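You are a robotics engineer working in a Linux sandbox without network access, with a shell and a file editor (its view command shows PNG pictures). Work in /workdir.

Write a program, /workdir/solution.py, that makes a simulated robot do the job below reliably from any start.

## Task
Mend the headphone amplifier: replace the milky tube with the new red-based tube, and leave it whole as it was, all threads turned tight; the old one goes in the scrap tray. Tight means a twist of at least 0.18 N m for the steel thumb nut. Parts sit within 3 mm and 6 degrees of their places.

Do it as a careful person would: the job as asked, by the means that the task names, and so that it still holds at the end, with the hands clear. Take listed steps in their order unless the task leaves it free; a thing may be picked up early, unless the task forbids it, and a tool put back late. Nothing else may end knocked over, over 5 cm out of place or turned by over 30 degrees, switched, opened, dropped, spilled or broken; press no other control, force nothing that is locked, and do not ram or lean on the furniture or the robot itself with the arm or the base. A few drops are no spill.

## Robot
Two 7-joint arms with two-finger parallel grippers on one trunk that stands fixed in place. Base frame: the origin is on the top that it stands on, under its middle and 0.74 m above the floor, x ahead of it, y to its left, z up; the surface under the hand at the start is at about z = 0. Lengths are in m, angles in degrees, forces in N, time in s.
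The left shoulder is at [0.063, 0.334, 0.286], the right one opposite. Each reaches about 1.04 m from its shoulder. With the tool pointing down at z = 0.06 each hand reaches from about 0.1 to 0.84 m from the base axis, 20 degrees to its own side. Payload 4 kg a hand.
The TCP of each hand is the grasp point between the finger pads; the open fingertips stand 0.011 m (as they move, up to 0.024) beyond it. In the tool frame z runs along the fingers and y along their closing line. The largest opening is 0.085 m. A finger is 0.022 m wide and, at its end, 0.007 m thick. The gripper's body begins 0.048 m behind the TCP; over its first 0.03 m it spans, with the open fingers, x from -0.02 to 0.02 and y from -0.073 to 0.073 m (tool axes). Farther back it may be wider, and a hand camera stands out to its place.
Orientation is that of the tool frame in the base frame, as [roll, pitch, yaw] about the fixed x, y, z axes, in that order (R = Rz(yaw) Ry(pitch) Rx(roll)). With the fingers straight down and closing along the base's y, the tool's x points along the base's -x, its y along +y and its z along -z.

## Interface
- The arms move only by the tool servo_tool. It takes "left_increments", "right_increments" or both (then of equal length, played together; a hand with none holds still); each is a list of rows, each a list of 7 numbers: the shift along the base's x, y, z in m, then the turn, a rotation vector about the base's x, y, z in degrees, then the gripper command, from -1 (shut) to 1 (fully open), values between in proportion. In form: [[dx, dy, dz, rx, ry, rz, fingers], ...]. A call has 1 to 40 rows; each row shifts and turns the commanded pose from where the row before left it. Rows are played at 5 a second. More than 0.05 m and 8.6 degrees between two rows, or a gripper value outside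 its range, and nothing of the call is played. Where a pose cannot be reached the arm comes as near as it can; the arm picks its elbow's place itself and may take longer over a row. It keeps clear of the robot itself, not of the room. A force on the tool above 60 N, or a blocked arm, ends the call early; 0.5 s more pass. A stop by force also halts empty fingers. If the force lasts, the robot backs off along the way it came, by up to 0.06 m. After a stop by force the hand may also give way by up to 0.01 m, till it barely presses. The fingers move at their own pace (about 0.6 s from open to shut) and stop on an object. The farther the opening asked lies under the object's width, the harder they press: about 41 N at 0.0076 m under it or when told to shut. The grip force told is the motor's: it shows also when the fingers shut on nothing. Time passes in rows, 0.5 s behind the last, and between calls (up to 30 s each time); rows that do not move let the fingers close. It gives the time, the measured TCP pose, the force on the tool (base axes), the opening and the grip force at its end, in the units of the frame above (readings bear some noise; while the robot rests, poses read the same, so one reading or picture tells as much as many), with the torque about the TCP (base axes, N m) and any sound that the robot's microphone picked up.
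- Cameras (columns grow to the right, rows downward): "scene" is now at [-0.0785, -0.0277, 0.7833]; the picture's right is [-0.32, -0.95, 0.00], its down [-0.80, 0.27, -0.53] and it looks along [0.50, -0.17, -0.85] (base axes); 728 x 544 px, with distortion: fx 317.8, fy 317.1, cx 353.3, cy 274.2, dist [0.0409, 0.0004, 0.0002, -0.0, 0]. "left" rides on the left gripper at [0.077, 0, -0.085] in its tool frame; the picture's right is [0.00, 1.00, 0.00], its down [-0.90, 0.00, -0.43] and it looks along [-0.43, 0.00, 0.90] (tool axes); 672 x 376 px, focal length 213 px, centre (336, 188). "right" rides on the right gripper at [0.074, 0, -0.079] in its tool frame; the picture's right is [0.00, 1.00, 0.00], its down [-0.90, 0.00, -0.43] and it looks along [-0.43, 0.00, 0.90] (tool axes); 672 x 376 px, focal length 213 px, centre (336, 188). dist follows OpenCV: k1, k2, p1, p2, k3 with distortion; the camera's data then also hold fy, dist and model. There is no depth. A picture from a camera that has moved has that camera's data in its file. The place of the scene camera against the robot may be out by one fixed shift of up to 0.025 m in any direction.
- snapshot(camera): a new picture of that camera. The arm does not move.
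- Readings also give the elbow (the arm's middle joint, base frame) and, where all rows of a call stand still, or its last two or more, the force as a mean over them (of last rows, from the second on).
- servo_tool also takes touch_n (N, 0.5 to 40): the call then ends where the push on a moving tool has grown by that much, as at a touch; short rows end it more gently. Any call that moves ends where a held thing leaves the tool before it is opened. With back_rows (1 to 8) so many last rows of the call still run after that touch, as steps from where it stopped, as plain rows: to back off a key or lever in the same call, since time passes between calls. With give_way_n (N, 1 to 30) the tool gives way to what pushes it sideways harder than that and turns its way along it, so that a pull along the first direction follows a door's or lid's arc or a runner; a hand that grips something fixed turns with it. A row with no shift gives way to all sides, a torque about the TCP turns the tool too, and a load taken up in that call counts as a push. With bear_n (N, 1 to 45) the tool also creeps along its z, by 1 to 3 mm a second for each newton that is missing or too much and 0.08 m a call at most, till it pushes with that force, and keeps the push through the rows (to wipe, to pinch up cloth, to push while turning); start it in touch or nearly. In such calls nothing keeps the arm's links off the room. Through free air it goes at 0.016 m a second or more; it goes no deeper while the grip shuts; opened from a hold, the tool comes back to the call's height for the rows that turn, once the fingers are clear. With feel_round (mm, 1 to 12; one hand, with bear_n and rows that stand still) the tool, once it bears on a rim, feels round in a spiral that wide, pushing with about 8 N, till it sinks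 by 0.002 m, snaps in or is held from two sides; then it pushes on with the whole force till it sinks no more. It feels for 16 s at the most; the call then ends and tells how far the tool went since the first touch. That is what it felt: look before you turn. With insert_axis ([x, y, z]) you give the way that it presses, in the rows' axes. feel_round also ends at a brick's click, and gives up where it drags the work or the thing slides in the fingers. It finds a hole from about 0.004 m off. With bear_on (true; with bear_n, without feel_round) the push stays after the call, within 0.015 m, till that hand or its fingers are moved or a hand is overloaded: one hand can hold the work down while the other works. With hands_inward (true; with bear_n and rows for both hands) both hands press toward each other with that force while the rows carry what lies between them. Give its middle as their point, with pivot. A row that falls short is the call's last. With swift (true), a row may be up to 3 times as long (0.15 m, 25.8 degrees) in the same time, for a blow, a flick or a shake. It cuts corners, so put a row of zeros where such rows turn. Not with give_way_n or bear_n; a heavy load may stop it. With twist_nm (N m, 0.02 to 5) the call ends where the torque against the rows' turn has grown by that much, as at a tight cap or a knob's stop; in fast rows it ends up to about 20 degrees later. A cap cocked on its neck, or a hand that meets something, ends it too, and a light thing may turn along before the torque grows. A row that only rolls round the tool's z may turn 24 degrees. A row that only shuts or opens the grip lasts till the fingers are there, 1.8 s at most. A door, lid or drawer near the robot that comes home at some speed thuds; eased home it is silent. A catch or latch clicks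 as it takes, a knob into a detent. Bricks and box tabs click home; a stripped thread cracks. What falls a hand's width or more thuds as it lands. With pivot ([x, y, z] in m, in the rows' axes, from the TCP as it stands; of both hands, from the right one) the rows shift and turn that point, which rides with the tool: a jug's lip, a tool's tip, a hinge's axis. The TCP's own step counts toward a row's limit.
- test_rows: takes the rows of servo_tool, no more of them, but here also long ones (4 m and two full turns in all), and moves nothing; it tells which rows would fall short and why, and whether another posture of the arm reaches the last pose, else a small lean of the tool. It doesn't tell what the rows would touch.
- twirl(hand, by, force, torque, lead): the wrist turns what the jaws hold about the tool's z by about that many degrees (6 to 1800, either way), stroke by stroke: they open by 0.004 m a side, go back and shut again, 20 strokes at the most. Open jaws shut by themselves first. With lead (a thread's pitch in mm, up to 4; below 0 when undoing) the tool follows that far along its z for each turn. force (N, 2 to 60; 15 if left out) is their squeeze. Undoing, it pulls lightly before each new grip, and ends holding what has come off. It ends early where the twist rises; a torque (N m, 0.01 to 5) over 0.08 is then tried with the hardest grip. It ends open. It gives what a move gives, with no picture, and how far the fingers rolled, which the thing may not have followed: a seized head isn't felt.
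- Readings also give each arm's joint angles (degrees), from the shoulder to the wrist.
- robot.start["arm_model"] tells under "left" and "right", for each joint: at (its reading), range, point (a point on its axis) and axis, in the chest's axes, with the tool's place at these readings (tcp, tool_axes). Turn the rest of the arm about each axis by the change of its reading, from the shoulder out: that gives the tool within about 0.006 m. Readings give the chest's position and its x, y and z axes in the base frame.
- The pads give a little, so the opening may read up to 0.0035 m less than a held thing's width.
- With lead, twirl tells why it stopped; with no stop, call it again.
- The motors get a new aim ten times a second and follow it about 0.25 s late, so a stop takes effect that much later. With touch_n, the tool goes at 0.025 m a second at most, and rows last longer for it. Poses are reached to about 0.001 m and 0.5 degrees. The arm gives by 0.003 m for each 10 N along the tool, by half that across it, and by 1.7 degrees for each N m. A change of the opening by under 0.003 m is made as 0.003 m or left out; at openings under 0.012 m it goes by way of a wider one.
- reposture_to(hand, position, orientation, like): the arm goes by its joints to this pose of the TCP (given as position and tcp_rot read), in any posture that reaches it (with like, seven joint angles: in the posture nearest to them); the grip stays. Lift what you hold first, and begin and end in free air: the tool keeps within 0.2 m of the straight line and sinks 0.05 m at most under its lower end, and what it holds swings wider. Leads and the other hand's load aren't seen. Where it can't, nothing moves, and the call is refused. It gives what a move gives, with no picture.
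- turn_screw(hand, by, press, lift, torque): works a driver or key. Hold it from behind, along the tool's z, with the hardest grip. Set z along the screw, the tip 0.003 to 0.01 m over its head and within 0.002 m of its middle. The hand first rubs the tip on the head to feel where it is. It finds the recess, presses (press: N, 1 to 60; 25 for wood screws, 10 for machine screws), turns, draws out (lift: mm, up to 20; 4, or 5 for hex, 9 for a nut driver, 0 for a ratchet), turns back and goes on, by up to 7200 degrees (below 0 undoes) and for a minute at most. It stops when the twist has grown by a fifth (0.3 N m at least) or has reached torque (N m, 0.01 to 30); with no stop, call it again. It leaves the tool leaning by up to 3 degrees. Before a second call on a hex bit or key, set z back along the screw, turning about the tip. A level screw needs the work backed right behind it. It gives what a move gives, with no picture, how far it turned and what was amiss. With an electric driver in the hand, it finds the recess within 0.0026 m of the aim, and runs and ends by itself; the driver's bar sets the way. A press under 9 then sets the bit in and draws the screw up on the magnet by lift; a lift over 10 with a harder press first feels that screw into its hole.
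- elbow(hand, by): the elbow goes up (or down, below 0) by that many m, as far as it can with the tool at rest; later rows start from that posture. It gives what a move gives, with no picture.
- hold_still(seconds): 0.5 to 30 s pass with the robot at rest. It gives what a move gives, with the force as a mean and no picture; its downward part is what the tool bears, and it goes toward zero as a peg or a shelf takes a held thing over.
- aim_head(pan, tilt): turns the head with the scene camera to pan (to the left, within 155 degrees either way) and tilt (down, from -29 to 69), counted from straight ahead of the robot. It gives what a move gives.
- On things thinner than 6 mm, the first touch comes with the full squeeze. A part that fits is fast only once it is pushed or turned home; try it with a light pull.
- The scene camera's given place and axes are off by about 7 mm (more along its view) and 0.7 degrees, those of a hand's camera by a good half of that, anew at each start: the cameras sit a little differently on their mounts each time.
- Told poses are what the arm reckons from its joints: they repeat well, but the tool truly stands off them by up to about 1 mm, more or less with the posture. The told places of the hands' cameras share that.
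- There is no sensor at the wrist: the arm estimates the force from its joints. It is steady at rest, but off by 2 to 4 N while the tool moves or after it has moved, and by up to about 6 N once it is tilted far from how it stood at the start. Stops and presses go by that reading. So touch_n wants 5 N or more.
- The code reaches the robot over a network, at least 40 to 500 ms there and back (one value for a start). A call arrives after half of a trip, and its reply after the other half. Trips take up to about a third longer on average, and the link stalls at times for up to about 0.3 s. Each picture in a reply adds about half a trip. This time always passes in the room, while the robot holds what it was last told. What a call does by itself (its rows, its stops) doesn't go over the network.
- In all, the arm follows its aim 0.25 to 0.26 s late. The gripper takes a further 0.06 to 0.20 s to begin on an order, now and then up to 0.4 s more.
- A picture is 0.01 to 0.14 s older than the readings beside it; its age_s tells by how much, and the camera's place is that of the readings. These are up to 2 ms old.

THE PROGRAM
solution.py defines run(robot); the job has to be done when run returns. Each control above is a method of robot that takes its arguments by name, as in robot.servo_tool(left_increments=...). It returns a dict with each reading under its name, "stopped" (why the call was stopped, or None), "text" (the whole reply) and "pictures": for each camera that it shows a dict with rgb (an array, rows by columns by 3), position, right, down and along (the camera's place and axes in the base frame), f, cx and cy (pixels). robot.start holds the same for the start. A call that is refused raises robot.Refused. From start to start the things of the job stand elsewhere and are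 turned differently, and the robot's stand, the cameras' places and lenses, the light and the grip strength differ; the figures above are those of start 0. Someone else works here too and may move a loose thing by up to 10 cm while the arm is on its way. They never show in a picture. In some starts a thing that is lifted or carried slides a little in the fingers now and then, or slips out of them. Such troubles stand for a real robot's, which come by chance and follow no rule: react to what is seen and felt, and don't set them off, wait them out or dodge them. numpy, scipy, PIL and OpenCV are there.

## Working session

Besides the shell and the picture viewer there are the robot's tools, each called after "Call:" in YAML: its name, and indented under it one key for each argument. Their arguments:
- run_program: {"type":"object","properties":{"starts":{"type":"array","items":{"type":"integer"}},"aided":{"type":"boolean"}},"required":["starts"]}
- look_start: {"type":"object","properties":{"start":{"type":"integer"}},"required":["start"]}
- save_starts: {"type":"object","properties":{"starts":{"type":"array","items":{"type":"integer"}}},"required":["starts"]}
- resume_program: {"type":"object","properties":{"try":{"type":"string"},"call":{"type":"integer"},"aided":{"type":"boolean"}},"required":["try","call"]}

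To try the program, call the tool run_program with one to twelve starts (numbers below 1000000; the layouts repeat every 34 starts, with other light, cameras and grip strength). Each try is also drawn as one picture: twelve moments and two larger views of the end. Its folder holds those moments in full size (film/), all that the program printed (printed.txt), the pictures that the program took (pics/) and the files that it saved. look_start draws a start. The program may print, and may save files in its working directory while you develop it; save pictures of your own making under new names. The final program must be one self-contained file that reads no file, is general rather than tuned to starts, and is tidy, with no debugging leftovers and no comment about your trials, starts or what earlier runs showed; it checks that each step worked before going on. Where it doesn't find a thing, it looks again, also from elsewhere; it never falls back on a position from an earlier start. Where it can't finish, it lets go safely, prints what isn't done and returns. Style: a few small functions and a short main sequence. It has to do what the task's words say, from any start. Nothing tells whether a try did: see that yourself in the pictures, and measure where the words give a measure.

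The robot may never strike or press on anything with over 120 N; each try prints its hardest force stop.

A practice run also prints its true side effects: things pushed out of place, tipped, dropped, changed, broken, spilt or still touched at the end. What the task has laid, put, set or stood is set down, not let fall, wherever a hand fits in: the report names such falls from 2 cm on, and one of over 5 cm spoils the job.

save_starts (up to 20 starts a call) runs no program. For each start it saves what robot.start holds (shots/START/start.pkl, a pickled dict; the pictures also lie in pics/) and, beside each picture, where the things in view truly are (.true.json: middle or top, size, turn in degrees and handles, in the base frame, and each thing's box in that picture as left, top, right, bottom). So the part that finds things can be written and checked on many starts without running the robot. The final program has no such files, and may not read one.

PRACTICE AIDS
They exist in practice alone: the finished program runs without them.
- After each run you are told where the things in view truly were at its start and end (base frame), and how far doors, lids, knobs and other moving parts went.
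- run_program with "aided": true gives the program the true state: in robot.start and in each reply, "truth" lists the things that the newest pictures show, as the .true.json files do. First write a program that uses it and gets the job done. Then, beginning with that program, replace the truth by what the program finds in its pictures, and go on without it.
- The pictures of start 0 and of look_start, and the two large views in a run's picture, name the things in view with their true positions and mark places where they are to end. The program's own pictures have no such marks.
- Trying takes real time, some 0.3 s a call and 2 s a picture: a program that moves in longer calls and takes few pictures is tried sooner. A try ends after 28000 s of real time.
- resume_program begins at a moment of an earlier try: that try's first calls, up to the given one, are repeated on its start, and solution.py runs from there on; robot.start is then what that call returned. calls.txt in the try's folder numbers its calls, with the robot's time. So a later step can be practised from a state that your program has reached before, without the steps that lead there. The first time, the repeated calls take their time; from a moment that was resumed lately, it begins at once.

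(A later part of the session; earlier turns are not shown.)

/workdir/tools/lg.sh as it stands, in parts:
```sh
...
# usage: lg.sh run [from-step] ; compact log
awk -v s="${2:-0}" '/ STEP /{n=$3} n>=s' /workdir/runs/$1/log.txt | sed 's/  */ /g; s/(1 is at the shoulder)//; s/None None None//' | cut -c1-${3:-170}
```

Call:
run_program:
  starts: [0,1,2,3,5,6,7,9]
  aided: true

```text
start 0: the program ran to its end; ended at 1710 s after 710 calls; force stops 0; side effects: none; picture: runs/053_start0/film.png
truly, at the start (base frame, m): tube shield middle [0.366, -0.129, 0.097], turned 135.0 degrees; tube cage middle [0.366, -0.129, 0.105], turned 135.0 degrees; output tube middle [0.395, -0.159, 0.096], turned 135.0 degrees; output tube middle [0.336, -0.1, 0.096], turned 135.0 degrees; red-based tube middle [0.315, 0.068, 0.014], turned -23.0 degrees; steel thumb nut middle [0.416, -0.18, 0.158], turned 135.0 degrees; steel thumb nut middle [0.315, -0.078, 0.158], turned 135.0 degrees; scrap top [0.525, -0.278, 0.014], turned 135.0 degrees; headphone amplifier middle [0.343, -0.152, 0.085], turned 135.0 degrees; blue tape carton middle [0.279, -0.583, 0.009], turned 132.0 degrees; scrap tray middle [0.525, -0.278, 0.023], turned 135.0 degrees; red tape carton middle [0.389, -0.7, 0.009], turned 139.0 degrees; black project board middle [0.311, -0.184, 0.011], turned 135.0 degrees
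truly, at the end (base frame, m): tube shield middle [0.39, -0.34, 0.029], turned 86.0 degrees; retainer bar middle [0.312, -0.185, 0.118], turned 134.0 degrees; tube cage middle [0.202, -0.044, 0.056], turned -135.0 degrees; output tube middle [0.396, -0.159, 0.096], turned 134.0 degrees; output tube middle [0.337, -0.099, 0.096], turned 134.0 degrees; red-based tube middle [0.424, -0.398, 0.046], turned -82.0 degrees; steel thumb nut middle [0.455, -0.253, 0.018], turned -159.0 degrees; steel thumb nut middle [0.129, 0.009, 0.018], turned 60.0 degrees; milky tube middle [0.367, -0.129, 0.096], turned 134.0 degrees; scrap top [0.537, -0.289, 0.014], turned 137.0 degrees; blue tape carton middle [0.279, -0.583, 0.009], turned 132.0 degrees; red tape carton middle [0.389, -0.7, 0.009], turned 139.0 degrees
end 19 cpu 938

start 1: the program ran to its end; ended at 1051 s after 444 calls; force stops 0; side effects: none; picture: runs/053_start1/film.png
truly, at the start (base frame, m): tube shield middle [0.183, -0.1, 0.097], turned -90.0 degrees; tube cage middle [0.183, -0.1, 0.105], turned -90.0 degrees; red-based tube middle [0.197, -0.302, 0.024], turned 46.0 degrees; steel thumb nut middle [0.183, -0.028, 0.158], turned -90.0 degrees; steel thumb nut middle [0.183, -0.172, 0.158], turned -90.0 degrees; scrap top [0.175, 0.118, 0.014], turned -90.0 degrees; blue tape carton middle [0.565, 0.16, 0.009], turned -93.0 degrees; amp leaflet middle [0.539, -0.575, 0.133], turned -88.0 degrees; headphone amplifier middle [0.215, -0.1, 0.085], turned -90.0 degrees; black project board middle [0.26, -0.1, 0.011], turned -90.0 degrees
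truly, at the end (base frame, m): tube shield middle [0.206, -0.417, 0.032], turned 103.0 degrees; retainer bar middle [0.259, -0.1, 0.118], turned -90.0 degrees; tube cage middle [0.342, -0.216, 0.056], turned -90.0 degrees; output tube middle [0.181, -0.058, 0.096], turned -90.0 degrees; output tube middle [0.181, -0.142, 0.096], turned -90.0 degrees; red-based tube middle [0.319, 0.047, 0.024], turned -60.0 degrees; steel thumb nut middle [0.22, -0.004, 0.067], turned 179.0 degrees; steel thumb nut middle [0.196, -0.245, 0.018], turned -16.0 degrees; milky tube middle [0.181, -0.1, 0.096], turned -90.0 degrees; scrap top [0.189, -0.38, 0.022], turned 64.0 degrees; yellow band t-shirt middle [0.273, -0.665, 0.035], its own corners (two of the hem, then the upper outer ends) [[0.193, -0.659, 0.002], [0.272, -0.639, 0.001], [0.291, -0.763, 0.001], [0.213, -0.592, 0.003]], the middle of its top edge [0.366, -0.717, 0.002], 18% lying open; small brown tray middle [0.098, -0.768, 0.009], turned -90.0 degrees; blue patch plug middle [0.02, 0.607, 0.006], turned 0.0 degrees; orange patch lead middle [0.07, 0.563, 0.003]; blue patch plug middle [-0.02, 0.607, 0.006], turned 0.0 degrees; blue patch lead middle [0.0, 0.507, 0.003]
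end 13 cpu 763

start 2: the program ran to its end; ended at 1840 s after 870 calls; force stops 0; side effects: none; picture: runs/053_start2/film.png
truly, at the start (base frame, m): tube shield middle [0.233, 0.25, 0.097], turned -90.0 degrees; tube cage middle [0.233, 0.25, 0.105], turned -90.0 degrees; red-based tube middle [0.139, -0.001, 0.014], turned -43.0 degrees; steel thumb nut middle [0.233, 0.322, 0.158], turned -90.0 degrees; steel thumb nut middle [0.233, 0.178, 0.158], turned -90.0 degrees; scrap top [0.225, 0.468, 0.014], turned -90.0 degrees; headphone amplifier middle [0.265, 0.25, 0.085], turned -90.0 degrees; black project board middle [0.31, 0.25, 0.011], turned -90.0 degrees; amp leaflet middle [0.582, -0.185, 0.133], turned -89.0 degrees; scrap tray middle [0.225, 0.468, 0.023], turned -90.0 degrees
truly, at the end (base frame, m): tube shield middle [0.303, 0.06, 0.048], turned -45.0 degrees; retainer bar middle [0.31, 0.251, 0.118], turned -89.0 degrees; tube cage middle [0.394, 0.121, 0.056], turned -90.0 degrees; output tube middle [0.232, 0.291, 0.096], turned -90.0 degrees; output tube middle [0.233, 0.207, 0.096], turned -90.0 degrees; red-based tube middle [0.409, -0.014, 0.046], turned 144.0 degrees; steel thumb nut middle [0.289, -0.015, 0.018], turned -63.0 degrees; steel thumb nut middle [0.248, 0.116, 0.018], turned -130.0 degrees; milky tube middle [0.233, 0.249, 0.096], turned -90.0 degrees; scrap top [0.225, 0.468, 0.014], turned -90.0 degrees; orange patch plug middle [0.1, 0.813, 0.006], turned 0.0 degrees; white patch plug middle [0.0, 0.813, 0.006], turned 0.0 degrees; scrap tray middle [0.225, 0.468, 0.023], turned -90.0 degrees; blue patch lead middle [0.05, 0.857, 0.003]; white patch plug middle [-0.04, 0.813, 0.006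], turned 0.0 degrees; small brown tray middle [0.148, -0.418, 0.009], turned -90.0 degrees
end 22 cpu 460

start 3: the program ran to its end; ended at 2226 s after 767 calls; force stops 0; side effects: none; picture: runs/053_start3/film.png
truly, at the start (base frame, m): tube shield middle [0.183, -0.1, 0.097], turned -90.0 degrees; tube cage middle [0.183, -0.1, 0.105], turned -90.0 degrees; red-based tube middle [0.087, -0.117, 0.014], turned 140.0 degrees; steel thumb nut middle [0.183, -0.028, 0.158], turned -90.0 degrees; steel thumb nut middle [0.183, -0.172, 0.158], turned -90.0 degrees; scrap top [0.175, 0.118, 0.014], turned -90.0 degrees; amp leaflet middle [0.518, -0.476, 0.133], turned -92.0 degrees; blue tape carton middle [0.565, 0.16, 0.009], turned -93.0 degrees; red tape carton middle [0.57, 0.32, 0.009], turned -86.0 degrees; yellow band t-shirt middle [0.273, -0.665, 0.035], its own corners (two of the hem, then the upper outer ends) [[0.193, -0.659, 0.002], [0.272, -0.639, 0.001], [0.291, -0.763, 0.001], [0.213, -0.592, 0.003]], the middle of its top edge [0.366, -0.717, 0.002], 18% lying open; headphone amplifier middle [0.215, -0.1, 0.085], turned -90.0 degrees
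truly, at the end (base frame, m): tube shield middle [0.151, 0.13, 0.033], turned 6.0 degrees; retainer bar middle [0.26, -0.1, 0.118], turned -90.0 degrees; tube cage middle [0.238, -0.261, 0.056], turned 0.0 degrees; output tube middle [0.182, -0.058, 0.096], turned -90.0 degrees; output tube middle [0.182, -0.142, 0.096], turned -90.0 degrees; red-based tube middle [0.359, 0.114, 0.046], turned 80.0 degrees; steel thumb nut middle [0.157, 0.042, 0.023], turned -80.0 degrees; steel thumb nut middle [0.416, -0.282, 0.013], turned 178.0 degrees; milky tube middle [0.182, -0.1, 0.096], turned -90.0 degrees; scrap top [0.174, 0.12, 0.014], turned -91.0 degrees; yellow band t-shirt middle [0.273, -0.665, 0.035], its own corners (two of the hem, then the upper outer ends) [[0.193, -0.659, 0.002], [0.272, -0.639, 0.001], [0.291, -0.763, 0.001], [0.213, -0.592, 0.003]], the middle of its top edge [0.366, -0.717, 0.002], 18% lying open; purple patch plug middle [0.16, 0.607, 0.006], turned 0.0 degrees; small brown tray middle [0.098, -0.768, 0.009], turned -90.0 degrees; blue patch plug middle [0.02, 0.607, 0.006], turned 0.0 degrees; orange patch lead middle [0.07, 0.563, 0.003]; blue patch plug middle [-0.02, 0.607, 0.006], turned 0.0 degrees
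end 16 cpu 1929

start 5: the program ran to its end; ended at 1431 s after 539 calls; force stops 0; side effects: none; picture: runs/053_start5/film.png
truly, at the start (base frame, m): tube shield middle [0.183, -0.1, 0.097], turned -90.0 degrees; tube cage middle [0.183, -0.1, 0.105], turned -90.0 degrees; output tube middle [0.183, -0.058, 0.096], turned -90.0 degrees; steel thumb nut middle [0.183, -0.028, 0.158], turned -90.0 degrees; steel thumb nut middle [0.183, -0.172, 0.158], turned -90.0 degrees; scrap top [0.175, 0.118, 0.014], turned -90.0 degrees; amp leaflet middle [0.538, -0.54, 0.133], turned -90.0 degrees; blue tape carton middle [0.565, 0.16, 0.009], turned -93.0 degrees; yellow band t-shirt middle [0.273, -0.665, 0.035], its own corners (two of the hem, then the upper outer ends) [[0.193, -0.659, 0.002], [0.272, -0.639, 0.001], [0.291, -0.763, 0.001], [0.213, -0.592, 0.003]], the middle of its top edge [0.366, -0.717, 0.002], 18% lying open; headphone amplifier middle [0.215, -0.1, 0.085], turned -90.0 degrees; black project board middle [0.26, -0.1, 0.011], turned -90.0 degrees
truly, at the end (base frame, m): tube shield middle [0.224, -0.101, 0.078], turned 179.0 degrees; retainer bar middle [0.268, -0.115, 0.118], turned -91.0 degrees; tube cage middle [0.343, -0.215, 0.056], turned -90.0 degrees; output tube middle [0.19, -0.074, 0.096], turned -90.0 degrees; output tube middle [0.19, -0.158, 0.096], turned -90.0 degrees; red-based tube middle [0.359, 0.114, 0.046], turned 135.0 degrees; steel thumb nut middle [0.283, 0.068, 0.018], turned -165.0 degrees; steel thumb nut middle [0.178, -0.275, 0.018], turned -15.0 degrees; milky tube middle [0.19, -0.116, 0.096], turned -90.0 degrees; scrap top [0.175, 0.118, 0.014], turned -90.0 degrees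; yellow band t-shirt middle [0.273, -0.665, 0.035], its own corners (two of the hem, then the upper outer ends) [[0.193, -0.659, 0.002], [0.272, -0.639, 0.001], [0.291, -0.763, 0.001], [0.213, -0.592, 0.003]], the middle of its top edge [0.366, -0.717, 0.002], 18% lying open; small brown tray middle [0.098, -0.768, 0.009], turned -90.0 degrees; blue patch plug middle [0.02, 0.607, 0.006], turned 0.0 degrees; orange patch lead middle [0.07, 0.563, 0.003]; blue patch plug middle [-0.02, 0.607, 0.006], turned 0.0 degrees; blue patch lead middle [0.0, 0.507, 0.003]
end 11 cpu 979

start 6: the program ran to its end; ended at 1275 s after 507 calls; force stops 0; side effects: none; picture: runs/053_start6/film.png
truly, at the start (base frame, m): tube shield middle [0.183, -0.1, 0.097], turned -90.0 degrees; tube cage middle [0.183, -0.1, 0.105], turned -90.0 degrees; red-based tube middle [0.153, -0.272, 0.024], turned -12.0 degrees; steel thumb nut middle [0.183, -0.028, 0.158], turned -90.0 degrees; steel thumb nut middle [0.183, -0.172, 0.158], turned -90.0 degrees; scrap top [0.175, 0.118, 0.014], turned -90.0 degrees; amp leaflet middle [0.52, -0.5, 0.133], turned -89.0 degrees; blue tape carton middle [0.565, 0.16, 0.009], turned -93.0 degrees; headphone amplifier middle [0.215, -0.1, 0.085], turned -90.0 degrees
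truly, at the end (base frame, m): tube shield middle [-0.053, -0.261, 0.019], turned 106.0 degrees; retainer bar middle [0.259, -0.1, 0.118], turned -90.0 degrees; tube cage middle [0.343, -0.2, 0.056], turned -90.0 degrees; output tube middle [0.182, -0.057, 0.096], turned -90.0 degrees; output tube middle [0.181, -0.141, 0.096], turned -90.0 degrees; red-based tube middle [0.328, 0.071, 0.046], turned -9.0 degrees; steel thumb nut middle [0.358, 0.147, 0.018], turned 165.0 degrees; steel thumb nut middle [0.177, -0.275, 0.018], turned -15.0 degrees; milky tube middle [0.182, -0.099, 0.096], turned -90.0 degrees; scrap top [0.175, 0.118, 0.014], turned -90.0 degrees; yellow band t-shirt middle [0.273, -0.665, 0.035], its own corners (two of the hem, then the upper outer ends) [[0.193, -0.659, 0.002], [0.272, -0.639, 0.001], [0.291, -0.763, 0.001], [0.213, -0.592, 0.003]], the middle of its top edge [0.366, -0.717, 0.002], 18% lying open; small brown tray middle [0.098, -0.768, 0.009], turned -90.0 degrees; blue patch plug middle [0.02, 0.607, 0.006], turned 0.0 degrees; orange patch lead middle [0.07, 0.563, 0.003]; blue patch plug middle [-0.02, 0.607, 0.006], turned 0.0 degrees; blue patch lead middle [0.0, 0.507, 0.003]
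end 10 cpu 1073

start 7: the program ran to its end; ended at 2112 s after 735 calls; force stops 0; side effects: none; picture: runs/053_start7/film.png
truly, at the start (base frame, m): tube shield middle [0.366, -0.129, 0.097], turned 135.0 degrees; tube cage middle [0.366, -0.129, 0.105], turned 135.0 degrees; output tube middle [0.395, -0.159, 0.096], turned 135.0 degrees; output tube middle [0.336, -0.1, 0.096], turned 135.0 degrees; red-based tube middle [0.325, 0.055, 0.014], turned -40.0 degrees; steel thumb nut middle [0.416, -0.18, 0.158], turned 135.0 degrees; steel thumb nut middle [0.315, -0.078, 0.158], turned 135.0 degrees; scrap top [0.525, -0.278, 0.014], turned 135.0 degrees; headphone amplifier middle [0.343, -0.152, 0.085], turned 135.0 degrees; blue tape carton middle [0.279, -0.583, 0.009], turned 132.0 degrees; scrap tray middle [0.525, -0.278, 0.023], turned 135.0 degrees; black project board middle [0.311, -0.184, 0.011], turned 135.0 degrees; red tape carton middle [0.389, -0.7, 0.009], turned 139.0 degrees
truly, at the end (base frame, m): tube shield middle [0.434, -0.289, 0.028], turned -127.0 degrees; retainer bar middle [0.312, -0.185, 0.118], turned 135.0 degrees; tube cage middle [0.203, -0.066, 0.056], turned -135.0 degrees; output tube middle [0.395, -0.16, 0.096], turned 135.0 degrees; output tube middle [0.336, -0.1, 0.096], turned 135.0 degrees; red-based tube middle [0.425, -0.396, 0.046], turned -85.0 degrees; steel thumb nut middle [0.476, -0.202, 0.023], turned 46.0 degrees; steel thumb nut middle [0.214, 0.022, 0.024], turned 178.0 degrees; milky tube middle [0.366, -0.13, 0.096], turned 135.0 degrees; scrap top [0.515, -0.266, 0.014], turned 135.0 degrees; blue tape carton middle [0.279, -0.583, 0.009], turned 132.0 degrees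; red tape carton middle [0.389, -0.7, 0.009], turned 139.0 degrees
end 18 cpu 1264

start 9: the program ran to its end; ended at 1403 s after 468 calls; force stops 0; side effects: none; picture: runs/053_start9/film.png
truly, at the start (base frame, m): tube shield middle [0.183, -0.1, 0.097], turned -90.0 degrees; tube cage middle [0.183, -0.1, 0.105], turned -90.0 degrees; red-based tube middle [0.122, -0.243, 0.021], turned 140.0 degrees; steel thumb nut middle [0.183, -0.028, 0.158], turned -90.0 degrees; steel thumb nut middle [0.183, -0.172, 0.158], turned -90.0 degrees; scrap top [0.175, 0.118, 0.014], turned -90.0 degrees; headphone amplifier middle [0.215, -0.1, 0.085], turned -90.0 degrees; blue tape carton middle [0.565, 0.16, 0.009], turned -93.0 degrees; amp leaflet middle [0.534, -0.557, 0.133], turned -93.0 degrees; black project board middle [0.26, -0.1, 0.011], turned -90.0 degrees
truly, at the end (base frame, m): tube shield middle [-0.021, -0.097, 0.019], turned 128.0 degrees; retainer bar middle [0.256, -0.103, 0.118], turned -90.0 degrees; tube cage middle [0.341, -0.218, 0.056], turned -90.0 degrees; output tube middle [0.18, -0.06, 0.096], turned -90.0 degrees; output tube middle [0.179, -0.144, 0.096], turned -90.0 degrees; red-based tube middle [0.357, 0.112, 0.046], turned 25.0 degrees; steel thumb nut middle [0.282, 0.068, 0.018], turned -165.0 degrees; steel thumb nut middle [0.176, -0.278, 0.018], turned -16.0 degrees; milky tube middle [0.18, -0.102, 0.096], turned -90.0 degrees; scrap top [0.174, 0.116, 0.014], turned -90.0 degrees; yellow band t-shirt middle [0.273, -0.665, 0.035], its own corners (two of the hem, then the upper outer ends) [[0.193, -0.659, 0.002], [0.272, -0.639, 0.001], [0.291, -0.763, 0.001], [0.213, -0.592, 0.003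]], the middle of its top edge [0.366, -0.717, 0.002], 18% lying open; small brown tray middle [0.098, -0.768, 0.009], turned -90.0 degrees; blue patch plug middle [0.02, 0.607, 0.006], turned 0.0 degrees; orange patch lead middle [0.07, 0.563, 0.003]; blue patch plug middle [-0.02, 0.607, 0.006], turned 0.0 degrees; blue patch lead middle [0.0, 0.507, 0.003]
end 10 cpu 858
```

```bash
cd /workdir; for s in 0 1 2 3 5 6 7 9; do echo == $s; grep -h -E "LAB|PRINT|Traceback|Error" runs/053_start$s/log.txt | sed 's/thumb nut/nut/g; s/PRINT Trying again://' | cut -c1-110 | awk '{k=$0; sub(/^\[[0-9]*\]/,"",k); if(k!=p) print; p=k}'; done
```

```text
== 0
[488] LAB dropped left nut 29 -> 23 [-147.   23.   19.] seen as 0
[488] LAB recovered left nut 23
[528] LAB dropped right nut 100 -> 0 [164.  33.  18.] seen as 0
[567] LAB recovered right nut 0
[567] LAB failed left nut cannot unpack non-iterable NoneType object
[616] LAB dropped right nut 116 -> 0 [132.  23.  18.] seen as 0
[654]  the right nut slipped out of the fingers
[654] LAB recovered right nut 0
[694] LAB dropped right nut 92 -> 180 [198.  60.  18.] seen as 180
[876] LAB recovered right nut 0
[936] LAB dropped right nut 49 -> 180 [208.  18.  18.] seen as 180
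[1102] LAB recovered right nut 0
[1236] LAB dropped shield 122 -> 90 [-167.  131.   29.] seen as 90
[1283]  the fingers missed the shield
[1305]  the shield is not where it was
[1346]  the fingers missed the shield
[1405]  there is no way to move the shield
[1486]  the fingers met something on their way to the shield
[1486]  there is no way to move the shield
[1670] LAB failed shield the shield could not be put on the mat
[1670] PRINT Stopped: lab over. Not done: open the amplifier, scrap the milky tube, put the new tube in, close
== 1
[460] LAB dropped left nut 17 -> 0 [-96.  37.  67.] seen as 180
[460]  there is no way to move the left nut
[460] LAB failed left nut the left nut could not be put on the mat
[555] LAB dropped right nut 17 -> 0 [145.  14.  18.] seen as 0
[555] LAB recovered right nut 0
[555] LAB failed right nut cannot unpack non-iterable NoneType object
[673] LAB dropped shield 120 -> 90 [-237.    1.   33.] seen as 90
[731]  the shield does not come to rest where it should
[839]  there is no way to move the shield
[1010] LAB failed shield the shield could not be put on the mat
[1010] PRINT Stopped: lab over. Not done: open the amplifier, scrap the milky tube, put the new tube in, close
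== 2
[421] LAB dropped left nut 252 -> 180 [171.  41.  18.] seen as 180
[630] LAB recovered left nut 0
[665] LAB dropped right nut 57 -> 180 [221.  42.  18.] seen as 180
[954] LAB recovered right nut 0
[990] LAB dropped left nut 235 -> 0 [180.  93.  18.] seen as 0
[1026] LAB recovered left nut 0
[1062] LAB dropped right nut 109 -> 180 [135.  15.  18.] seen as 180
[1062]  there is no way to move the right nut
[1260] LAB failed right nut the right nut could not be put on the mat
[1300] LAB dropped left nut 181 -> 180 [164.  35.  18.] seen as 180
[1440] LAB recovered left nut 0
[1479] LAB dropped left nut 185 -> 180 [134. 103.  18.] seen as 180
[1651] LAB recovered left nut 0
[1778] LAB dropped shield 78 -> 0 [71. 27. 97.] seen as 0
[1817] LAB recovered shield 0
[1828] LAB failed shield the shield is not where it was
[1828] PRINT Stopped: lab over. Not done: open the amplifier, scrap the milky tube, put the new tube in, close
== 3
[459] LAB dropped left nut 51 -> 90 [-124.   58.   23.] seen as 90
[459]  there is no way to move the left nut
[633] LAB recovered left nut 0
[674] LAB dropped right nut 18 -> 90 [181. 233.  13.] seen as 90
[715]  the fingers missed the right nut
[835]  there is no way to move the right nut
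[950]  the fingers missed the right nut
[969]  there is no way to move the right nut
[1064]  the fingers missed the right nut
[1081]  there is no way to move the right nut
[1216] LAB failed right nut the right nut could not be put on the mat
[1277] LAB dropped left nut 52 -> 90 [-142.  -26.   23.] seen as 90
[1277]  there is no way to move the left nut
[1352]  the fingers missed the left nut
[1371]  there is no way to move the left nut
[1450]  the fingers missed the left nut
[1597] LAB recovered left nut 90
[1597] LAB failed left nut cannot unpack non-iterable NoneType object
[1710] LAB dropped shield 102 -> 90 [-230.  -33.   33.] seen as 90
[1754]  the fingers missed the shield
[1804]  the fingers met something on their way to the shield
[1856]  the fingers missed the shield
[1867]  there is no way to move the shield
[2185] LAB failed shield the shield could not be put on the mat
[2185] PRINT Stopped: lab over. Not done: open the amplifier, scrap the milky tube, put the new tube in, close
== 5
[460] LAB failed left nut cannot unpack non-iterable NoneType object
[460] LAB failed right nut cannot unpack non-iterable NoneType object
[476]  the left arm fell short
[589] LAB dropped shield 172 -> 0 [-105.  136.   48.] seen as 0
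[589] LAB recovered shield 0
[628] LAB dropped shield 62 -> 90 [-15.  32.  77.] seen as 90
[628]  there is no way to move the shield
[713]  the fingers missed the shield
[766]  the fingers met something on their way to the shield
[836]  the fingers missed the shield
[1089]  there is no way to move the shield
[1154]  the fingers missed the shield
[1251]  there is no way to move the shield
[1421]  the fingers met something on their way to the shield
[1421] LAB failed shield the shield could not be put on the mat
[1421] PRINT Stopped: lab over. Not done: open the amplifier, scrap the milky tube, put the new tube in, close
== 6
[469] LAB failed left nut cannot unpack non-iterable NoneType object
[469] LAB failed right nut cannot unpack non-iterable NoneType object
[494]  the left arm fell short
[619] LAB dropped shield 61 -> 90 [ 162. -235.   19.] seen as 90
[683]  the fingers missed the shield
[705]  the shield is not where it was
[768]  the fingers missed the shield
[881]  the fingers met something on their way to the shield
[899]  there is no way to move the shield
[990]  the fingers missed the shield
[1006]  there is no way to move the shield
[1091]  the fingers missed the shield
[1264] LAB failed shield the shield could not be put on the mat
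[1264] PRINT Stopped: lab over. Not done: open the amplifier, scrap the milky tube, put the new tube in, close
== 7
[541] LAB dropped left nut 54 -> 90 [-142.  -22.   23.] seen as 90
[588]  the fingers met something on their way to the left nut
[1153] LAB recovered left nut 90
[1195] LAB dropped right nut 33 -> 0 [200.   4.  18.] seen as 0
[1236] LAB recovered right nut 0
[1236] LAB failed left nut cannot unpack non-iterable NoneType object
[1277] LAB dropped right nut 114 -> 0 [190.  42.  18.] seen as 0
[1316] LAB recovered right nut 0
[1352] LAB dropped right nut 27 -> 143 [215.   1.  24.] seen as 180
[1352]  there is no way to move the right nut
[1368] LAB failed right nut the right nut could not be put on the mat
[1564] LAB dropped shield 101 -> 90 [-162.   66.   29.] seen as 90
[1622]  the shield slipped out of the fingers
[1684]  the fingers met something on their way to the shield
[1749]  the fingers missed the shield
[1764]  there is no way to move the shield
[2071] LAB failed shield the shield could not be put on the mat
[2071] PRINT Stopped: lab over. Not done: open the amplifier, scrap the milky tube, put the new tube in, close
== 9
[482] LAB failed left nut cannot unpack non-iterable NoneType object
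[482] LAB failed right nut cannot unpack non-iterable NoneType object
[513]  the left arm fell short
[656] LAB dropped shield 77 -> 90 [  -3. -204.   19.] seen as 90
[701]  the fingers missed the shield
[760]  the fingers met something on their way to the shield
[945]  the fingers missed the shield
[1272]  there is no way to move the shield
[1390]  the fingers missed the shield
[1390] LAB failed shield the shield could not be put on the mat
[1390] PRINT Stopped: lab over. Not done: open the amplifier, scrap the milky tube, put the new tube in, close
```

```bash
cd /workdir && sed -n '/STEP 4/,/STEP 7/p' runs/053_start5/log.txt | cut -c1-230 | head -70
```

```text
[193] STEP 4 transfer left thumb nut
[193]   plan left left thumb nut on_the_mat 0.85 top_h -170.0 100.0 10.0 / 0 0 -0 hold 0.0 0.0 26.0 / 180 0 30 cpu 1.2
[196]      #15 standing amplifier sup 0.86 0.4 -0.2 0.0 / 0 0 -0 err [-0.2 -0.5 -0.5] yaw -0.1 
[199]      #16 standing amplifier sup 0.84 0.5 -0.3 0.0 / 0 0 -0 err [-0.3 -0.6 -0.5] yaw -0.1 
[204]   took 0.026 35.3 q [ 71.  19.   0. 111.  -0.  51. -11.] F [3.  0.9 0.1]
[296]    free? False 0.1832 [  2.9   0.2 -13.9]
[305]    free? True 0.188 [-0.2  1.  -0.5]
[320]    push True from -170.3 100.3 100.3 / -0 0 0 to -170.3 100.3 10.4 / 0 0 -0 F [0.  0.1 1.8]
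[320]   let go left thumb nut -169.8 100.1 10.4 / 0 0 -0 F [0.  0.1 1.8] w 0.0252
[322]      #17 standing left thumb nut sup 0.84 -168.2 100.3 10.0 / 0 0 -0 err [-0.6  0.1 -0.5] 
[322] STEP 5 transfer right thumb nut
[322]   plan left right thumb nut on_the_mat 0.85 top_h 175.0 -5.0 10.0 / 0 0 -0 hold 0.0 0.0 26.0 / 180 0 0 
[328]      #18 standing amplifier sup 0.76 0.2 -1.1 0.0 / 0 0 0 err [-0.1 -0.1 -0.5] yaw 0.3 
[332]      #19 standing amplifier sup 0.74 0.2 -1.2 0.0 / 0 0 0 err [-0.2 -0.  -0.5] yaw 0.4 
[336]   took 0.026 35.4 q [80. 34.  7. 84. -4. 62. 17.] F [0.3 0.2 0.5]
[421]    free? False 0.1824 [ 3.6 -1.2 -8.4]
[431]    free? False 0.1828 [ -0.1  -1.8 -12.4]
[440]    free? True 0.1875 [-0.3  0.3 -0.6]
[457]    push True from 174.3 -5.4 98.6 / 0 0 -0 to 174.8 -5.2 9.6 / -0 0 -0 F [ 0.1 -0.3  0.9]
[457]   let go right thumb nut 175.0 -5.1 9.6 / -0 0 0 F [ 0.1 -0.3  0.9] w 0.0252
[460]      #20 standing right thumb nut sup 0.85 175.4 -5.1 10.0 / 0 0 0 err [-0.2 -0.4 -0.5] 
[460]    ! test_rows ['left hand would fall short: row 1 (row 1: the arm would meet the other arm; short by 0.004 m and 0.0 degrees; another posture of the arm reaches the last pose)'] None None None
[460]   plan left left thumb nut on_the_mat 0 top_h None cpu 3.8
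[460] LAB failed left thumb nut cannot unpack non-iterable NoneType object
[460]    ! test_rows ['left hand would fall short: row 1, 2, 4 (row 1: the arm would meet the other arm; short by 0.004 m and 0.0 degrees; another posture of the arm reaches the last '] None None None
[460]    ! test_rows ['left hand would fall short: row 1, 2 (row 1: the arm would meet the other arm; short by 0.004 m and 0.0 degrees; another posture of the arm reaches the last pos'] None None None
[460]    ! test_rows ['left hand would fall short: row 1 (row 1: the arm would meet the other arm; short by 0.004 m and 0.0 degrees; another posture of the arm reaches the last pose)'] None None None
[460]   plan left right thumb nut on_the_mat 0 top_h None cpu 3.2
[460] LAB failed right thumb nut cannot unpack non-iterable NoneType object
[460] STEP 6 transfer cage
[460]   plan left cage on_the_mat 0.85 top_h None 
[460]   plan left cage on_the_mat 0.97 top_h None cpu 1.1
[476]    ! servo_tool ['left hand out of reach, approached as far as the arm can: row 3 (row 3: the arm would meet the other arm; short by 0.004 m and 0.0 degrees)'] [0.178, -0.2749, 0.2161] [0.5, 0.0, -1.4] 0.074
[476] PRINT Trying again: the left arm fell short
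[476]      #21 standing amplifier sup 0.61 -1.6 -1.6 0.0 / 0 0 0 err [ 0.4  1.7 -0.5] yaw 0.2 
[476]   plan left cage on_the_mat 0.85 top_h 115.0 160.0 10.0 / 0 0 -0 hold 0.0 0.0 86.0 / 180 0 0 cpu 1.0
[481]      #22 standing amplifier sup 0.84 0.4 -2.1 0.0 / 0 0 0 err [-0.1 -0.3 -0.5] yaw 0.2 
[482]      #23 standing amplifier sup 0.82 0.6 -1.8 0.0 / 0 0 0 err [ 0.1 -0.6 -0.5] yaw 0.2 
[487]   took 0.056 35.2 q [ 71.  29.  -4. 100.   2.  50.  14.] F [0.6 0.5 0.5]
[501]    push True from 115.3 161.4 100.3 / -0 0 -1 to 114.9 161.2 9.9 / 0 0 0 F [0.7 1.3 2.5]
[501]   let go cage 114.8 159.8 9.9 / 0 0 0 F [0.7 1.3 2.5] w 0.056
[504]      #24 standing cage sup 0.71 114.6 159.5 10.0 / 0 0 1 err [0.4 0.2 0. ] yaw 0.5 
[504] STEP 7 transfer retainer bar
```

```bash
cd /workdir && for r in runs/049_* runs/051_* runs/053_*; do echo "$(basename $r) $(grep -h -m1 'plan.* left thumb nut on_the_mat' $r/log.txt | awk '{print $3,$10,$11}') | $(grep -h -m1 'plan.* right thumb nut on_the_mat' $r/log.txt | awk '{print $10,$11}') | meet $(grep -c 'would meet' $r/log.txt) short $(grep -c 'fell short' $r/log.txt)"; done
```

```text
049_start42 right 265.0 55.0 | 265.0 130.0 | meet 0 short 0
049_start45 left -245.0 175.0 | 160.0 -5.0 | meet 5 short 0
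049_start52 left -230.0 175.0 | 160.0 -5.0 | meet 0 short 0
049_start53 right 265.0 55.0 | 265.0 115.0 | meet 0 short 0
049_start54 right -170.0 100.0 | 265.0 70.0 | meet 0 short 0
049_start55 right 265.0 145.0 | 85.0 160.0 | meet 0 short 0
049_start56 left -170.0 100.0 | 160.0 -5.0 | meet 0 short 0
049_start57 left -155.0 85.0 | 160.0 -5.0 | meet 0 short 0
049_start58 left -230.0 175.0 | 160.0 -5.0 | meet 4 short 0
049_start59 right -170.0 100.0 | 265.0 70.0 | meet 0 short 0
049_start60 left -230.0 175.0 | 175.0 -5.0 | meet 0 short 0
049_start61 left -170.0 100.0 | 175.0 -5.0 | meet 1 short 0
051_start62 right -170.0 100.0 | 265.0 70.0 | meet 0 short 0
051_start63 left -170.0 100.0 | 175.0 -5.0 | meet 1 short 0
051_start64 left -170.0 100.0 | 160.0 -5.0 | meet 0 short 0
051_start65 left -230.0 175.0 | 160.0 -5.0 | meet 0 short 0
051_start66 left -170.0 100.0 | 160.0 -5.0 | meet 0 short 0
051_start67 left -170.0 100.0 | 175.0 -5.0 | meet 1 short 1
051_start68 right -170.0 100.0 | 265.0 70.0 | meet 0 short 0
051_start69 left -170.0 100.0 | 175.0 -5.0 | meet 1 short 0
051_start70 right 265.0 55.0 | 265.0 115.0 | meet 0 short 0
051_start71 left -230.0 175.0 | 160.0 -5.0 | meet 0 short 0
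051_start72 right -170.0 100.0 | 265.0 70.0 | meet 0 short 0
051_start73 left -170.0 100.0 | 160.0 -5.0 | meet 0 short 0
053_start0 right -170.0 100.0 | 265.0 70.0 | meet 0 short 0
053_start1 left -170.0 100.0 | 175.0 -5.0 | meet 2 short 0
053_start2 right 265.0 55.0 | 265.0 115.0 | meet 0 short 0
053_start3 left -170.0 100.0 | 160.0 -5.0 | meet 0 short 0
053_start5 left -170.0 100.0 | 175.0 -5.0 | meet 10 short 1
053_start6 left -245.0 175.0 | 175.0 -5.0 | meet 16 short 1
053_start7 right -170.0 100.0 | 265.0 70.0 | meet 0 short 0
053_start9 left -170.0 100.0 | 175.0 -5.0 | meet 9 short 1
```

```bash
cd /workdir && for s in 0 6 9; do echo == $s; awk '/LAB dropped shield/{f=1} {a[NR]=$0} f&&!n{n=NR} END{for(i=n-9;i<=n+32;i++) print a[i]}' runs/053_start$s/log.txt | grep -v standing | cut -c1-200; done
```

```text
== 0
[1226] STEP 18 find shield
[1229]    LOC #74 shield True 90 true 90 err [ 46.4 146.5  50. ] tilt 90
[1236]    LOC #75 shield True 90 true 90 err [ 36.7 149.1  50. ] tilt 90
[1236] LAB dropped shield 122 -> 90 [-167.  131.   29.] seen as 90
[1236] STEP 19 transfer shield
[1236]   plan right shield on_the_mat 0.85 tippi None cpu 1.3
[1236]   plan left shield on_the_mat 0.85 tippi None cpu 1.4
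[1236]   plan right shield handy_for_tipping 0.97 roomy -83.0 133.3 30.0 / -135 90 0 hold -12.0 -2.2 69.0 / -155 -38 -27 cpu 34.1
[1283] PRINT Trying again: the fingers missed the shield
[1283]    LOC #76 shield True 0 true 90 err [ 29.  146.1  69. ] tilt 90
[1283]   plan right shield on_the_mat 0.85 top_h None 
[1283]   plan right shield on_the_mat 0.97 top_h None 
[1303]   plan left shield on_the_mat 0.85 top_h 250.0 145.0 10.0 / 0 0 -0 hold 0.0 0.0 73.0 / 180 0 -120 
[1305]    LOC #77 shield True 90 true 90 err [ 34.5 138.8  50. ] tilt 90
[1305] PRINT Trying again: the shield is not where it was
[1305]    LOC #78 shield True 90 true 90 err [-2.3  0.6 -0. ] tilt 90
[1325]    LOC #79 shield True 90 true 90 err [114.3  75.3   4. ] tilt 90
[1330]    LOC #80 shield True 90 true 90 err [114.2  79.2   4. ] tilt 90
[1330]   plan right shield on_the_mat 0.85 tippi -170.0 100.0 10.0 / 0 0 -60 hold -13.5 -4.9 58.4 / -180 58 -160 cpu 1.9
[1346] PRINT Trying again: the fingers missed the shield
== 6
[610] STEP 9 find shield
[612]    LOC #32 shield True 90 true 90 err [241.   74.3  60. ] tilt 90
[619]    LOC #33 shield True 90 true 90 err [244.2  75.1  60. ] tilt 90
[619] LAB dropped shield 61 -> 90 [ 162. -235.   19.] seen as 90
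[619] STEP 10 transfer shield
[619]   plan left shield on_the_mat 0.85 tippi None cpu 1.5
[619]   plan right shield on_the_mat 0.85 tippi None cpu 1.3
[619]   plan left shield handy_for_tipping 0.97 roomy None cpu 36.1
[619]   plan right shield handy_for_tipping 0.97 roomy None cpu 32.6
[619]   plan left shield on_the_mat 0.97 tippi None cpu 1.1
[619]   plan right shield on_the_mat 0.97 tippi None cpu 1.1
[619]   plan left shield lying_on_the_mat 0.97 roomy None cpu 29.9
[669]   plan right shield lying_on_the_mat 0.97 roomy -95.0 122.0 30.0 / -90 90 0 hold -17.4 -0.1 58.8 / -166 -82 -14 cpu 18.5
[683] PRINT Trying again: the fingers missed the shield
[683]    LOC #34 shield True 0 true 90 err [239.9  73.   79. ] tilt 90
[703]   plan left shield on_the_mat 0.85 top_h -95.0 175.0 10.0 / 0 0 180 hold 0.0 0.0 73.0 / 180 0 -90 
[705]    LOC #35 shield True 90 true 90 err [237.6  66.5  60. ] tilt 90
[705] PRINT Trying again: the shield is not where it was
[705]    LOC #36 shield True 90 true 90 err [237.3  67.   60. ] tilt 90
[713]    LOC #37 shield True 90 true 90 err [298.4  74.4  60. ] tilt 90
[722]    LOC #38 shield True 90 true 90 err [297.3  73.4  60. ] tilt 90
== 9
[648] STEP 9 find shield
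[650]    LOC #32 shield True 90 true 90 err [292.4 -56.4 115. ] tilt 90
[656]    LOC #33 shield True 90 true 90 err [270.3 -90.6  60. ] tilt 90
[656] LAB dropped shield 77 -> 90 [  -3. -204.   19.] seen as 90
[656] STEP 10 transfer shield
[656]   plan left shield on_the_mat 0.85 tippi None cpu 1.8
[656]   plan right shield on_the_mat 0.85 tippi None 
[656]   plan left shield handy_for_tipping 0.97 roomy None cpu 37.8
[656]   plan right shield handy_for_tipping 0.97 roomy None cpu 34.1
[656]   plan left shield on_the_mat 0.97 tippi None cpu 1.3
[656]   plan right shield on_the_mat 0.97 tippi None 
[656]   plan left shield lying_on_the_mat 0.97 roomy -95.0 122.0 30.0 / 90 60 -180 hold -16.4 6.2 57.0 / 91 -71 68 cpu 21.8
[701] PRINT Trying again: the fingers missed the shield
[701]    LOC #34 shield True 90 true 90 err [ 203.  -100.2   60. ] tilt 90
[710]    LOC #35 shield True 90 true 90 err [ 205.5 -101.    60. ] tilt 90
[718]    LOC #36 shield True 90 true 90 err [188.2 -72.   60. ] tilt 90
[718]   plan left shield on_the_mat 0.85 tippi None 
[718]   plan right shield on_the_mat 0.85 tippi None 
[718]   plan left shield handy_for_tipping 0.97 roomy -104.8 123.3 30.0 / -75 90 0 hold -17.5 -1.1 36.1 / 79 82 83 cpu 29.0
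[760] PRINT Trying again: the fingers met something on their way to the shield
[760]    LOC #37 shield True 90 true 90 err [183.4 -76.6  60. ] tilt 90
```

```bash
cd /workdir && (sed -n '/^\[44[0-9]\]/,/^\[1600\]/p' runs/053_start3/log.txt | awk '/STEP 1[45]/{exit} {print}' | grep -E "LOC|LAB|PRINT|hold" | sed 's/thumb nut/nut/g' | cut -c1-150 | head -75; echo ==7;  grep -E "LOC|LAB|PRINT|hold" runs/053_start7/log.txt | sed -n '4,45p' | sed 's/thumb nut/nut/g' | cut -c1-150)
```

```text
[453]    LOC #22 left nut True 180 true 90 err [-2.4  2.3 -5.5] tilt 90
[459]    LOC #23 left nut True 90 true 90 err [-1.9 -0.5  0. ] tilt 90
[459] LAB dropped left nut 51 -> 90 [-124.   58.   23.] seen as 90
[459] PRINT Trying again: there is no way to move the left nut
[459]    LOC #24 left nut True 90 true 90 err [-2.  -0.3  0. ] tilt 90
[493]    LOC #25 left nut True 90 true 90 err [-0.9 -0.2  0. ] tilt 90
[499]    LOC #26 left nut True 90 true 90 err [-2.1 -0.2  0. ] tilt 90
[547]   plan right left nut handy_for_tipping 0.97 roomy -146.5 156.2 24.0 / -30 90 0 hold -14.7 2.0 20.6 / 147 -51 32 cpu 22.0
[573]    LOC #27 left nut True 90 true 90 err [ 0.2 -0.9  0. ] tilt 90
[596]    LOC #28 left nut True 90 true 90 err [-0. -0.  0.] tilt 90
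[600]    LOC #29 left nut True 90 true 90 err [-0.1 -0.9  0. ] tilt 90
[600]   plan left left nut on_the_mat 0.85 tippi -65.0 175.0 10.0 / 0 0 -60 hold -13.8 0.0 25.6 / 180 -50 0 cpu 2.4
[633]    LOC #30 left nut True 0 true 0 err [ 1.2 -0.2 -0.5]
[633] LAB recovered left nut 0
[633]   plan left right nut on_the_mat 0 top_h 160.0 -5.0 10.0 / 0 0 0 hold 0.0 0.0 26.0 / 180 0 0 
[661]    LOC #33 right nut False 0 true 90 err [-177.2 -153.6  -10.5]
[666]    LOC #34 right nut True 90 true 90 err [-176.5 -159.9   55. ]
[674]    LOC #35 right nut True 90 true 90 err [-186.8   81.5   60. ] tilt 90
[674] LAB dropped right nut 18 -> 90 [181. 233.  13.] seen as 90
[674]   plan left right nut handy_for_tipping 0.97 roomy -141.9 152.7 24.0 / -75 90 0 hold -17.3 -1.2 13.6 / 153 -81 31 cpu 26.7
[715] PRINT Trying again: the fingers missed the right nut
[715]    LOC #36 right nut True 180 true 90 err [-147.2   72.6   54.5] tilt 90
[720]    LOC #37 right nut True 90 true 90 err [-148.1   68.5   60. ] tilt 90
[726]    LOC #38 right nut True 90 true 90 err [-184.3   78.4   60. ] tilt 90
[726]   plan left right nut handy_for_tipping 0.97 roomy -145.3 154.7 24.0 / -45 90 0 hold -17.2 -0.5 14.3 / 174 -80 8 cpu 28.1
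[768] PRINT Trying again: the fingers missed the right nut
[768]    LOC #39 right nut True 90 true 90 err [-133.7 -122.4   55. ]
[773]    LOC #40 right nut False 90 true 90 err [-133.7 -122.4   55. ]
[779]    LOC #41 right nut True 90 true 90 err [-132.5   84.8   60. ] tilt 90
[789]    LOC #42 right nut True 90 true 90 err [-142.4   76.5   60. ] tilt 90
[789]   plan left right nut handy_for_tipping 0.97 roomy -141.9 152.7 24.0 / -75 90 0 hold -17.3 -0.2 5.9 / 0 -82 -179 cpu 10.7
[819] PRINT Trying again: the fingers missed the right nut
[819]    LOC #43 right nut True 90 true 90 err [-88.3 -96.2 110. ]
[828]    LOC #44 right nut True 90 true 90 err [-181.3   80.1   60. ] tilt 90
[835]    LOC #45 right nut True 0 true 90 err [-187.7   84.7   54.5] tilt 90
[835] PRINT Trying again: there is no way to move the right nut
[835]    LOC #46 right nut False 0 true 90 err [-187.7   84.7   54.5] tilt 90
[848]    LOC #47 right nut True 0 true 90 err [-115.8  -60.1  104.5]
[854]    LOC #48 right nut False 0 true 90 err [-115.8  -60.1  112. ]
[859]    LOC #49 right nut True 90 true 90 err [-136.1   84.7   60. ] tilt 90
[868]    LOC #50 right nut True 90 true 90 err [-139.4   85.3   60. ] tilt 90
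[868] PRINT Trying again: there is no way to move the right nut
[868]    LOC #51 right nut True 90 true 90 err [-139.3   85.4   60. ] tilt 90
[904]    LOC #52 right nut True 90 true 90 err [-184.9   69.9   60. ] tilt 90
[910]    LOC #53 right nut True 90 true 90 err [-189.3   78.5   60. ] tilt 90
[910]   plan left right nut handy_for_tipping 0.97 roomy -145.3 154.7 24.0 / -45 90 0 hold -17.3 0.1 9.6 / 152 -81 28 cpu 26.6
[950] PRINT Trying again: the fingers missed the right nut
[950]    LOC #54 right nut False 90 true 90 err [-189.3   78.5   60. ] tilt 90
[955]    LOC #55 right nut False 90 true 90 err [-189.3   78.5   60. ] tilt 90
[960]    LOC #56 right nut True 90 true 90 err [-136.3   84.6   60. ] tilt 90
[969]    LOC #57 right nut True 90 true 90 err [-139.8   85.2   60. ] tilt 90
[969] PRINT Trying again: there is no way to move the right nut
[969]    LOC #58 right nut True 90 true 90 err [-139.7   85.1   60. ] tilt 90
[1006]    LOC #59 right nut False 90 true 90 err [-139.7   85.1   60. ] tilt 90
[1013]    LOC #60 right nut True 90 true 90 err [-133.3   86.9   60. ] tilt 90
[1023]    LOC #61 right nut True 90 true 90 err [-142.6   77.    60. ] tilt 90
[1023]   plan left right nut handy_for_tipping 0.97 roomy -146.5 156.2 24.0 / -30 90 0 hold -17.1 1.4 3.5 / -6 78 -11 cpu 25.8
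[1064] PRINT Trying again: the fingers missed the right nut
[1064]    LOC #62 right nut True 90 true 90 err [-11.7  -2.8   0. ] tilt 90
[1073]    LOC #63 right nut True 90 true 90 err [-2.2 -4.3  0. ] tilt 90
[1081]    LOC #64 right nut True 90 true 90 err [-1.2 -0.9  0. ] tilt 90
[1081] PRINT Trying again: there is no way to move the right nut
[1081]    LOC #65 right nut True 90 true 90 err [-1.2 -0.9  0. ] tilt 90
[1118]    LOC #66 right nut True 90 true 90 err [-2.5 -1.8  0. ] tilt 90
[1125]    LOC #67 right nut True 90 true 90 err [ 1.1 -0.9  0. ] tilt 90
[1125] PRINT Trying again: there is no way to move the right nut
[1125]    LOC #68 right nut True 90 true 90 err [ 2.4 -1.1  0. ] tilt 90
[1162]    LOC #69 right nut True 90 true 90 err [ 3.  -1.4  0. ] tilt 90
[1170]    LOC #70 right nut True 90 true 90 err [-1.1 -1.1  0. ] tilt 90
[1170] PRINT Trying again: there is no way to move the right nut
[1170]    LOC #71 right nut True 90 true 90 err [-0.9 -1.   0. ] tilt 90
[1208]    LOC #72 right nut True 90 true 90 err [-1.5 -1.3  0. ] tilt 90
[1216]    LOC #73 right nut True 90 true 90 err [ 1.1 -1.2  0. ] tilt 90
[1216] PRINT Trying again: there is no way to move the right nut
[1216] LAB failed right nut the right nut could not be put on the mat
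==7
[173]   plan right left nut on_the_mat 0.85 top_h -170.0 100.0 10.0 / 0 0 -0 hold 0.0 0.0 26.0 / 180 0 180 cpu 1.1
[331]   plan right right nut on_the_mat 0.85 top_h 265.0 70.0 10.0 / 0 0 -0 hold 0.0 0.0 26.0 / 180 0 0 
[494]   plan right left nut on_the_mat 0 top_h -170.0 100.0 10.0 / 0 0 -0 hold 0.0 0.0 26.0 / 180 0 180 cpu 2.0
[531]    LOC #22 left nut True 90 true 90 err [-0.8 -1.1  0. ] tilt 90
[541]    LOC #23 left nut True 90 true 90 err [0.1 0.2 0. ] tilt 90
[541] LAB dropped left nut 54 -> 90 [-142.  -22.   23.] seen as 90
[541]   plan right left nut handy_for_tipping 0.97 roomy 233.0 167.2 24.0 / 75 90 0 hold -17.3 -1.9 12.6 / -110 -69 -65 cpu 40.8
[588] PRINT Trying again: the fingers met something on their way to the left nut
[588]    LOC #24 left nut True 90 true 90 err [ 0.3 -0.4  0. ] tilt 90
[595]    LOC #25 left nut True 90 true 90 err [-0.6 -0.6  0. ] tilt 90
[604]    LOC #26 left nut True 90 true 90 err [0.3 0.1 0. ] tilt 90
[604]   plan right left nut handy_for_tipping 0.97 roomy 233.0 167.2 24.0 / 75 90 0 hold -17.3 -1.7 12.4 / -110 -69 -66 cpu 33.0
[647] PRINT Trying again: the fingers met something on their way to the left nut
[647]    LOC #27 left nut True 90 true 90 err [ 0.1 -0.4  0. ] tilt 90
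[654]    LOC #28 left nut True 90 true 90 err [-0.3 -0.5  0. ] tilt 90
[663]    LOC #29 left nut True 90 true 90 err [0.2 0.  0. ] tilt 90
[663]   plan right left nut handy_for_tipping 0.97 roomy 233.0 167.2 24.0 / 75 90 0 hold -17.3 -1.4 12.3 / -110 -69 -66 cpu 29.6
[706] PRINT Trying again: the fingers met something on their way to the left nut
[706]    LOC #30 left nut True 90 true 90 err [ 0.1 -0.3  0. ] tilt 90
[713]    LOC #31 left nut True 90 true 90 err [-0.7 -0.5  0. ] tilt 90
[720]    LOC #32 left nut True 90 true 90 err [ 0.  -0.1  0. ] tilt 90
[720]   plan right left nut handy_for_tipping 0.97 roomy 233.0 167.2 24.0 / 75 90 0 hold -17.3 -1.3 12.4 / -110 -69 -67 cpu 18.6
[756] PRINT Trying again: the fingers met something on their way to the left nut
[756]    LOC #33 left nut True 90 true 90 err [-0.1 -0.6  0. ] tilt 90
[763]    LOC #34 left nut True 90 true 90 err [-1.1 -0.3  0. ] tilt 90
[770]    LOC #35 left nut True 90 true 90 err [0.3 0.  0. ] tilt 90
[770]   plan right left nut handy_for_tipping 0.97 roomy 233.0 167.2 24.0 / 75 90 0 hold -17.2 -2.5 12.4 / -110 -69 -63 cpu 28.8
[814] PRINT Trying again: the fingers met something on their way to the left nut
[814]    LOC #36 left nut True 90 true 90 err [ 0.2 -0.6  0. ] tilt 90
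[820]    LOC #37 left nut True 90 true 90 err [-0.9 -0.4  0. ] tilt 90
[829]    LOC #38 left nut True 90 true 90 err [0.4 0.3 0. ] tilt 90
[829]   plan right left nut handy_for_tipping 0.97 roomy 233.0 167.2 24.0 / 75 90 0 hold -17.2 -2.1 12.4 / -110 -69 -64 cpu 23.9
[869] PRINT Trying again: the fingers met something on their way to the left nut
[869]    LOC #39 left nut True 90 true 90 err [ 0.2 -0.6  0. ] tilt 90
[876]    LOC #40 left nut True 90 true 90 err [-0.8  0.   0. ] tilt 90
[884]    LOC #41 left nut True 90 true 90 err [ 0.2 -0.1  0. ] tilt 90
[884]   plan right left nut handy_for_tipping 0.97 roomy 233.0 167.2 24.0 / 75 90 0 hold -17.3 -1.6 11.9 / -109 -69 -67 cpu 30.1
[927] PRINT Trying again: the fingers met something on their way to the left nut
[927]    LOC #42 left nut True 90 true 90 err [ 0.1 -0.7  0. ] tilt 90
[936]    LOC #43 left nut True 90 true 90 err [-1.   0.1  0. ] tilt 90
[943]    LOC #44 left nut True 90 true 90 err [0.4 0.1 0. ] tilt 90
[943]   plan right left nut handy_for_tipping 0.97 roomy 233.0 167.2 24.0 / 75 90 0 hold -17.2 -2.2 12.3 / -110 -69 -64 cpu 24.8
```

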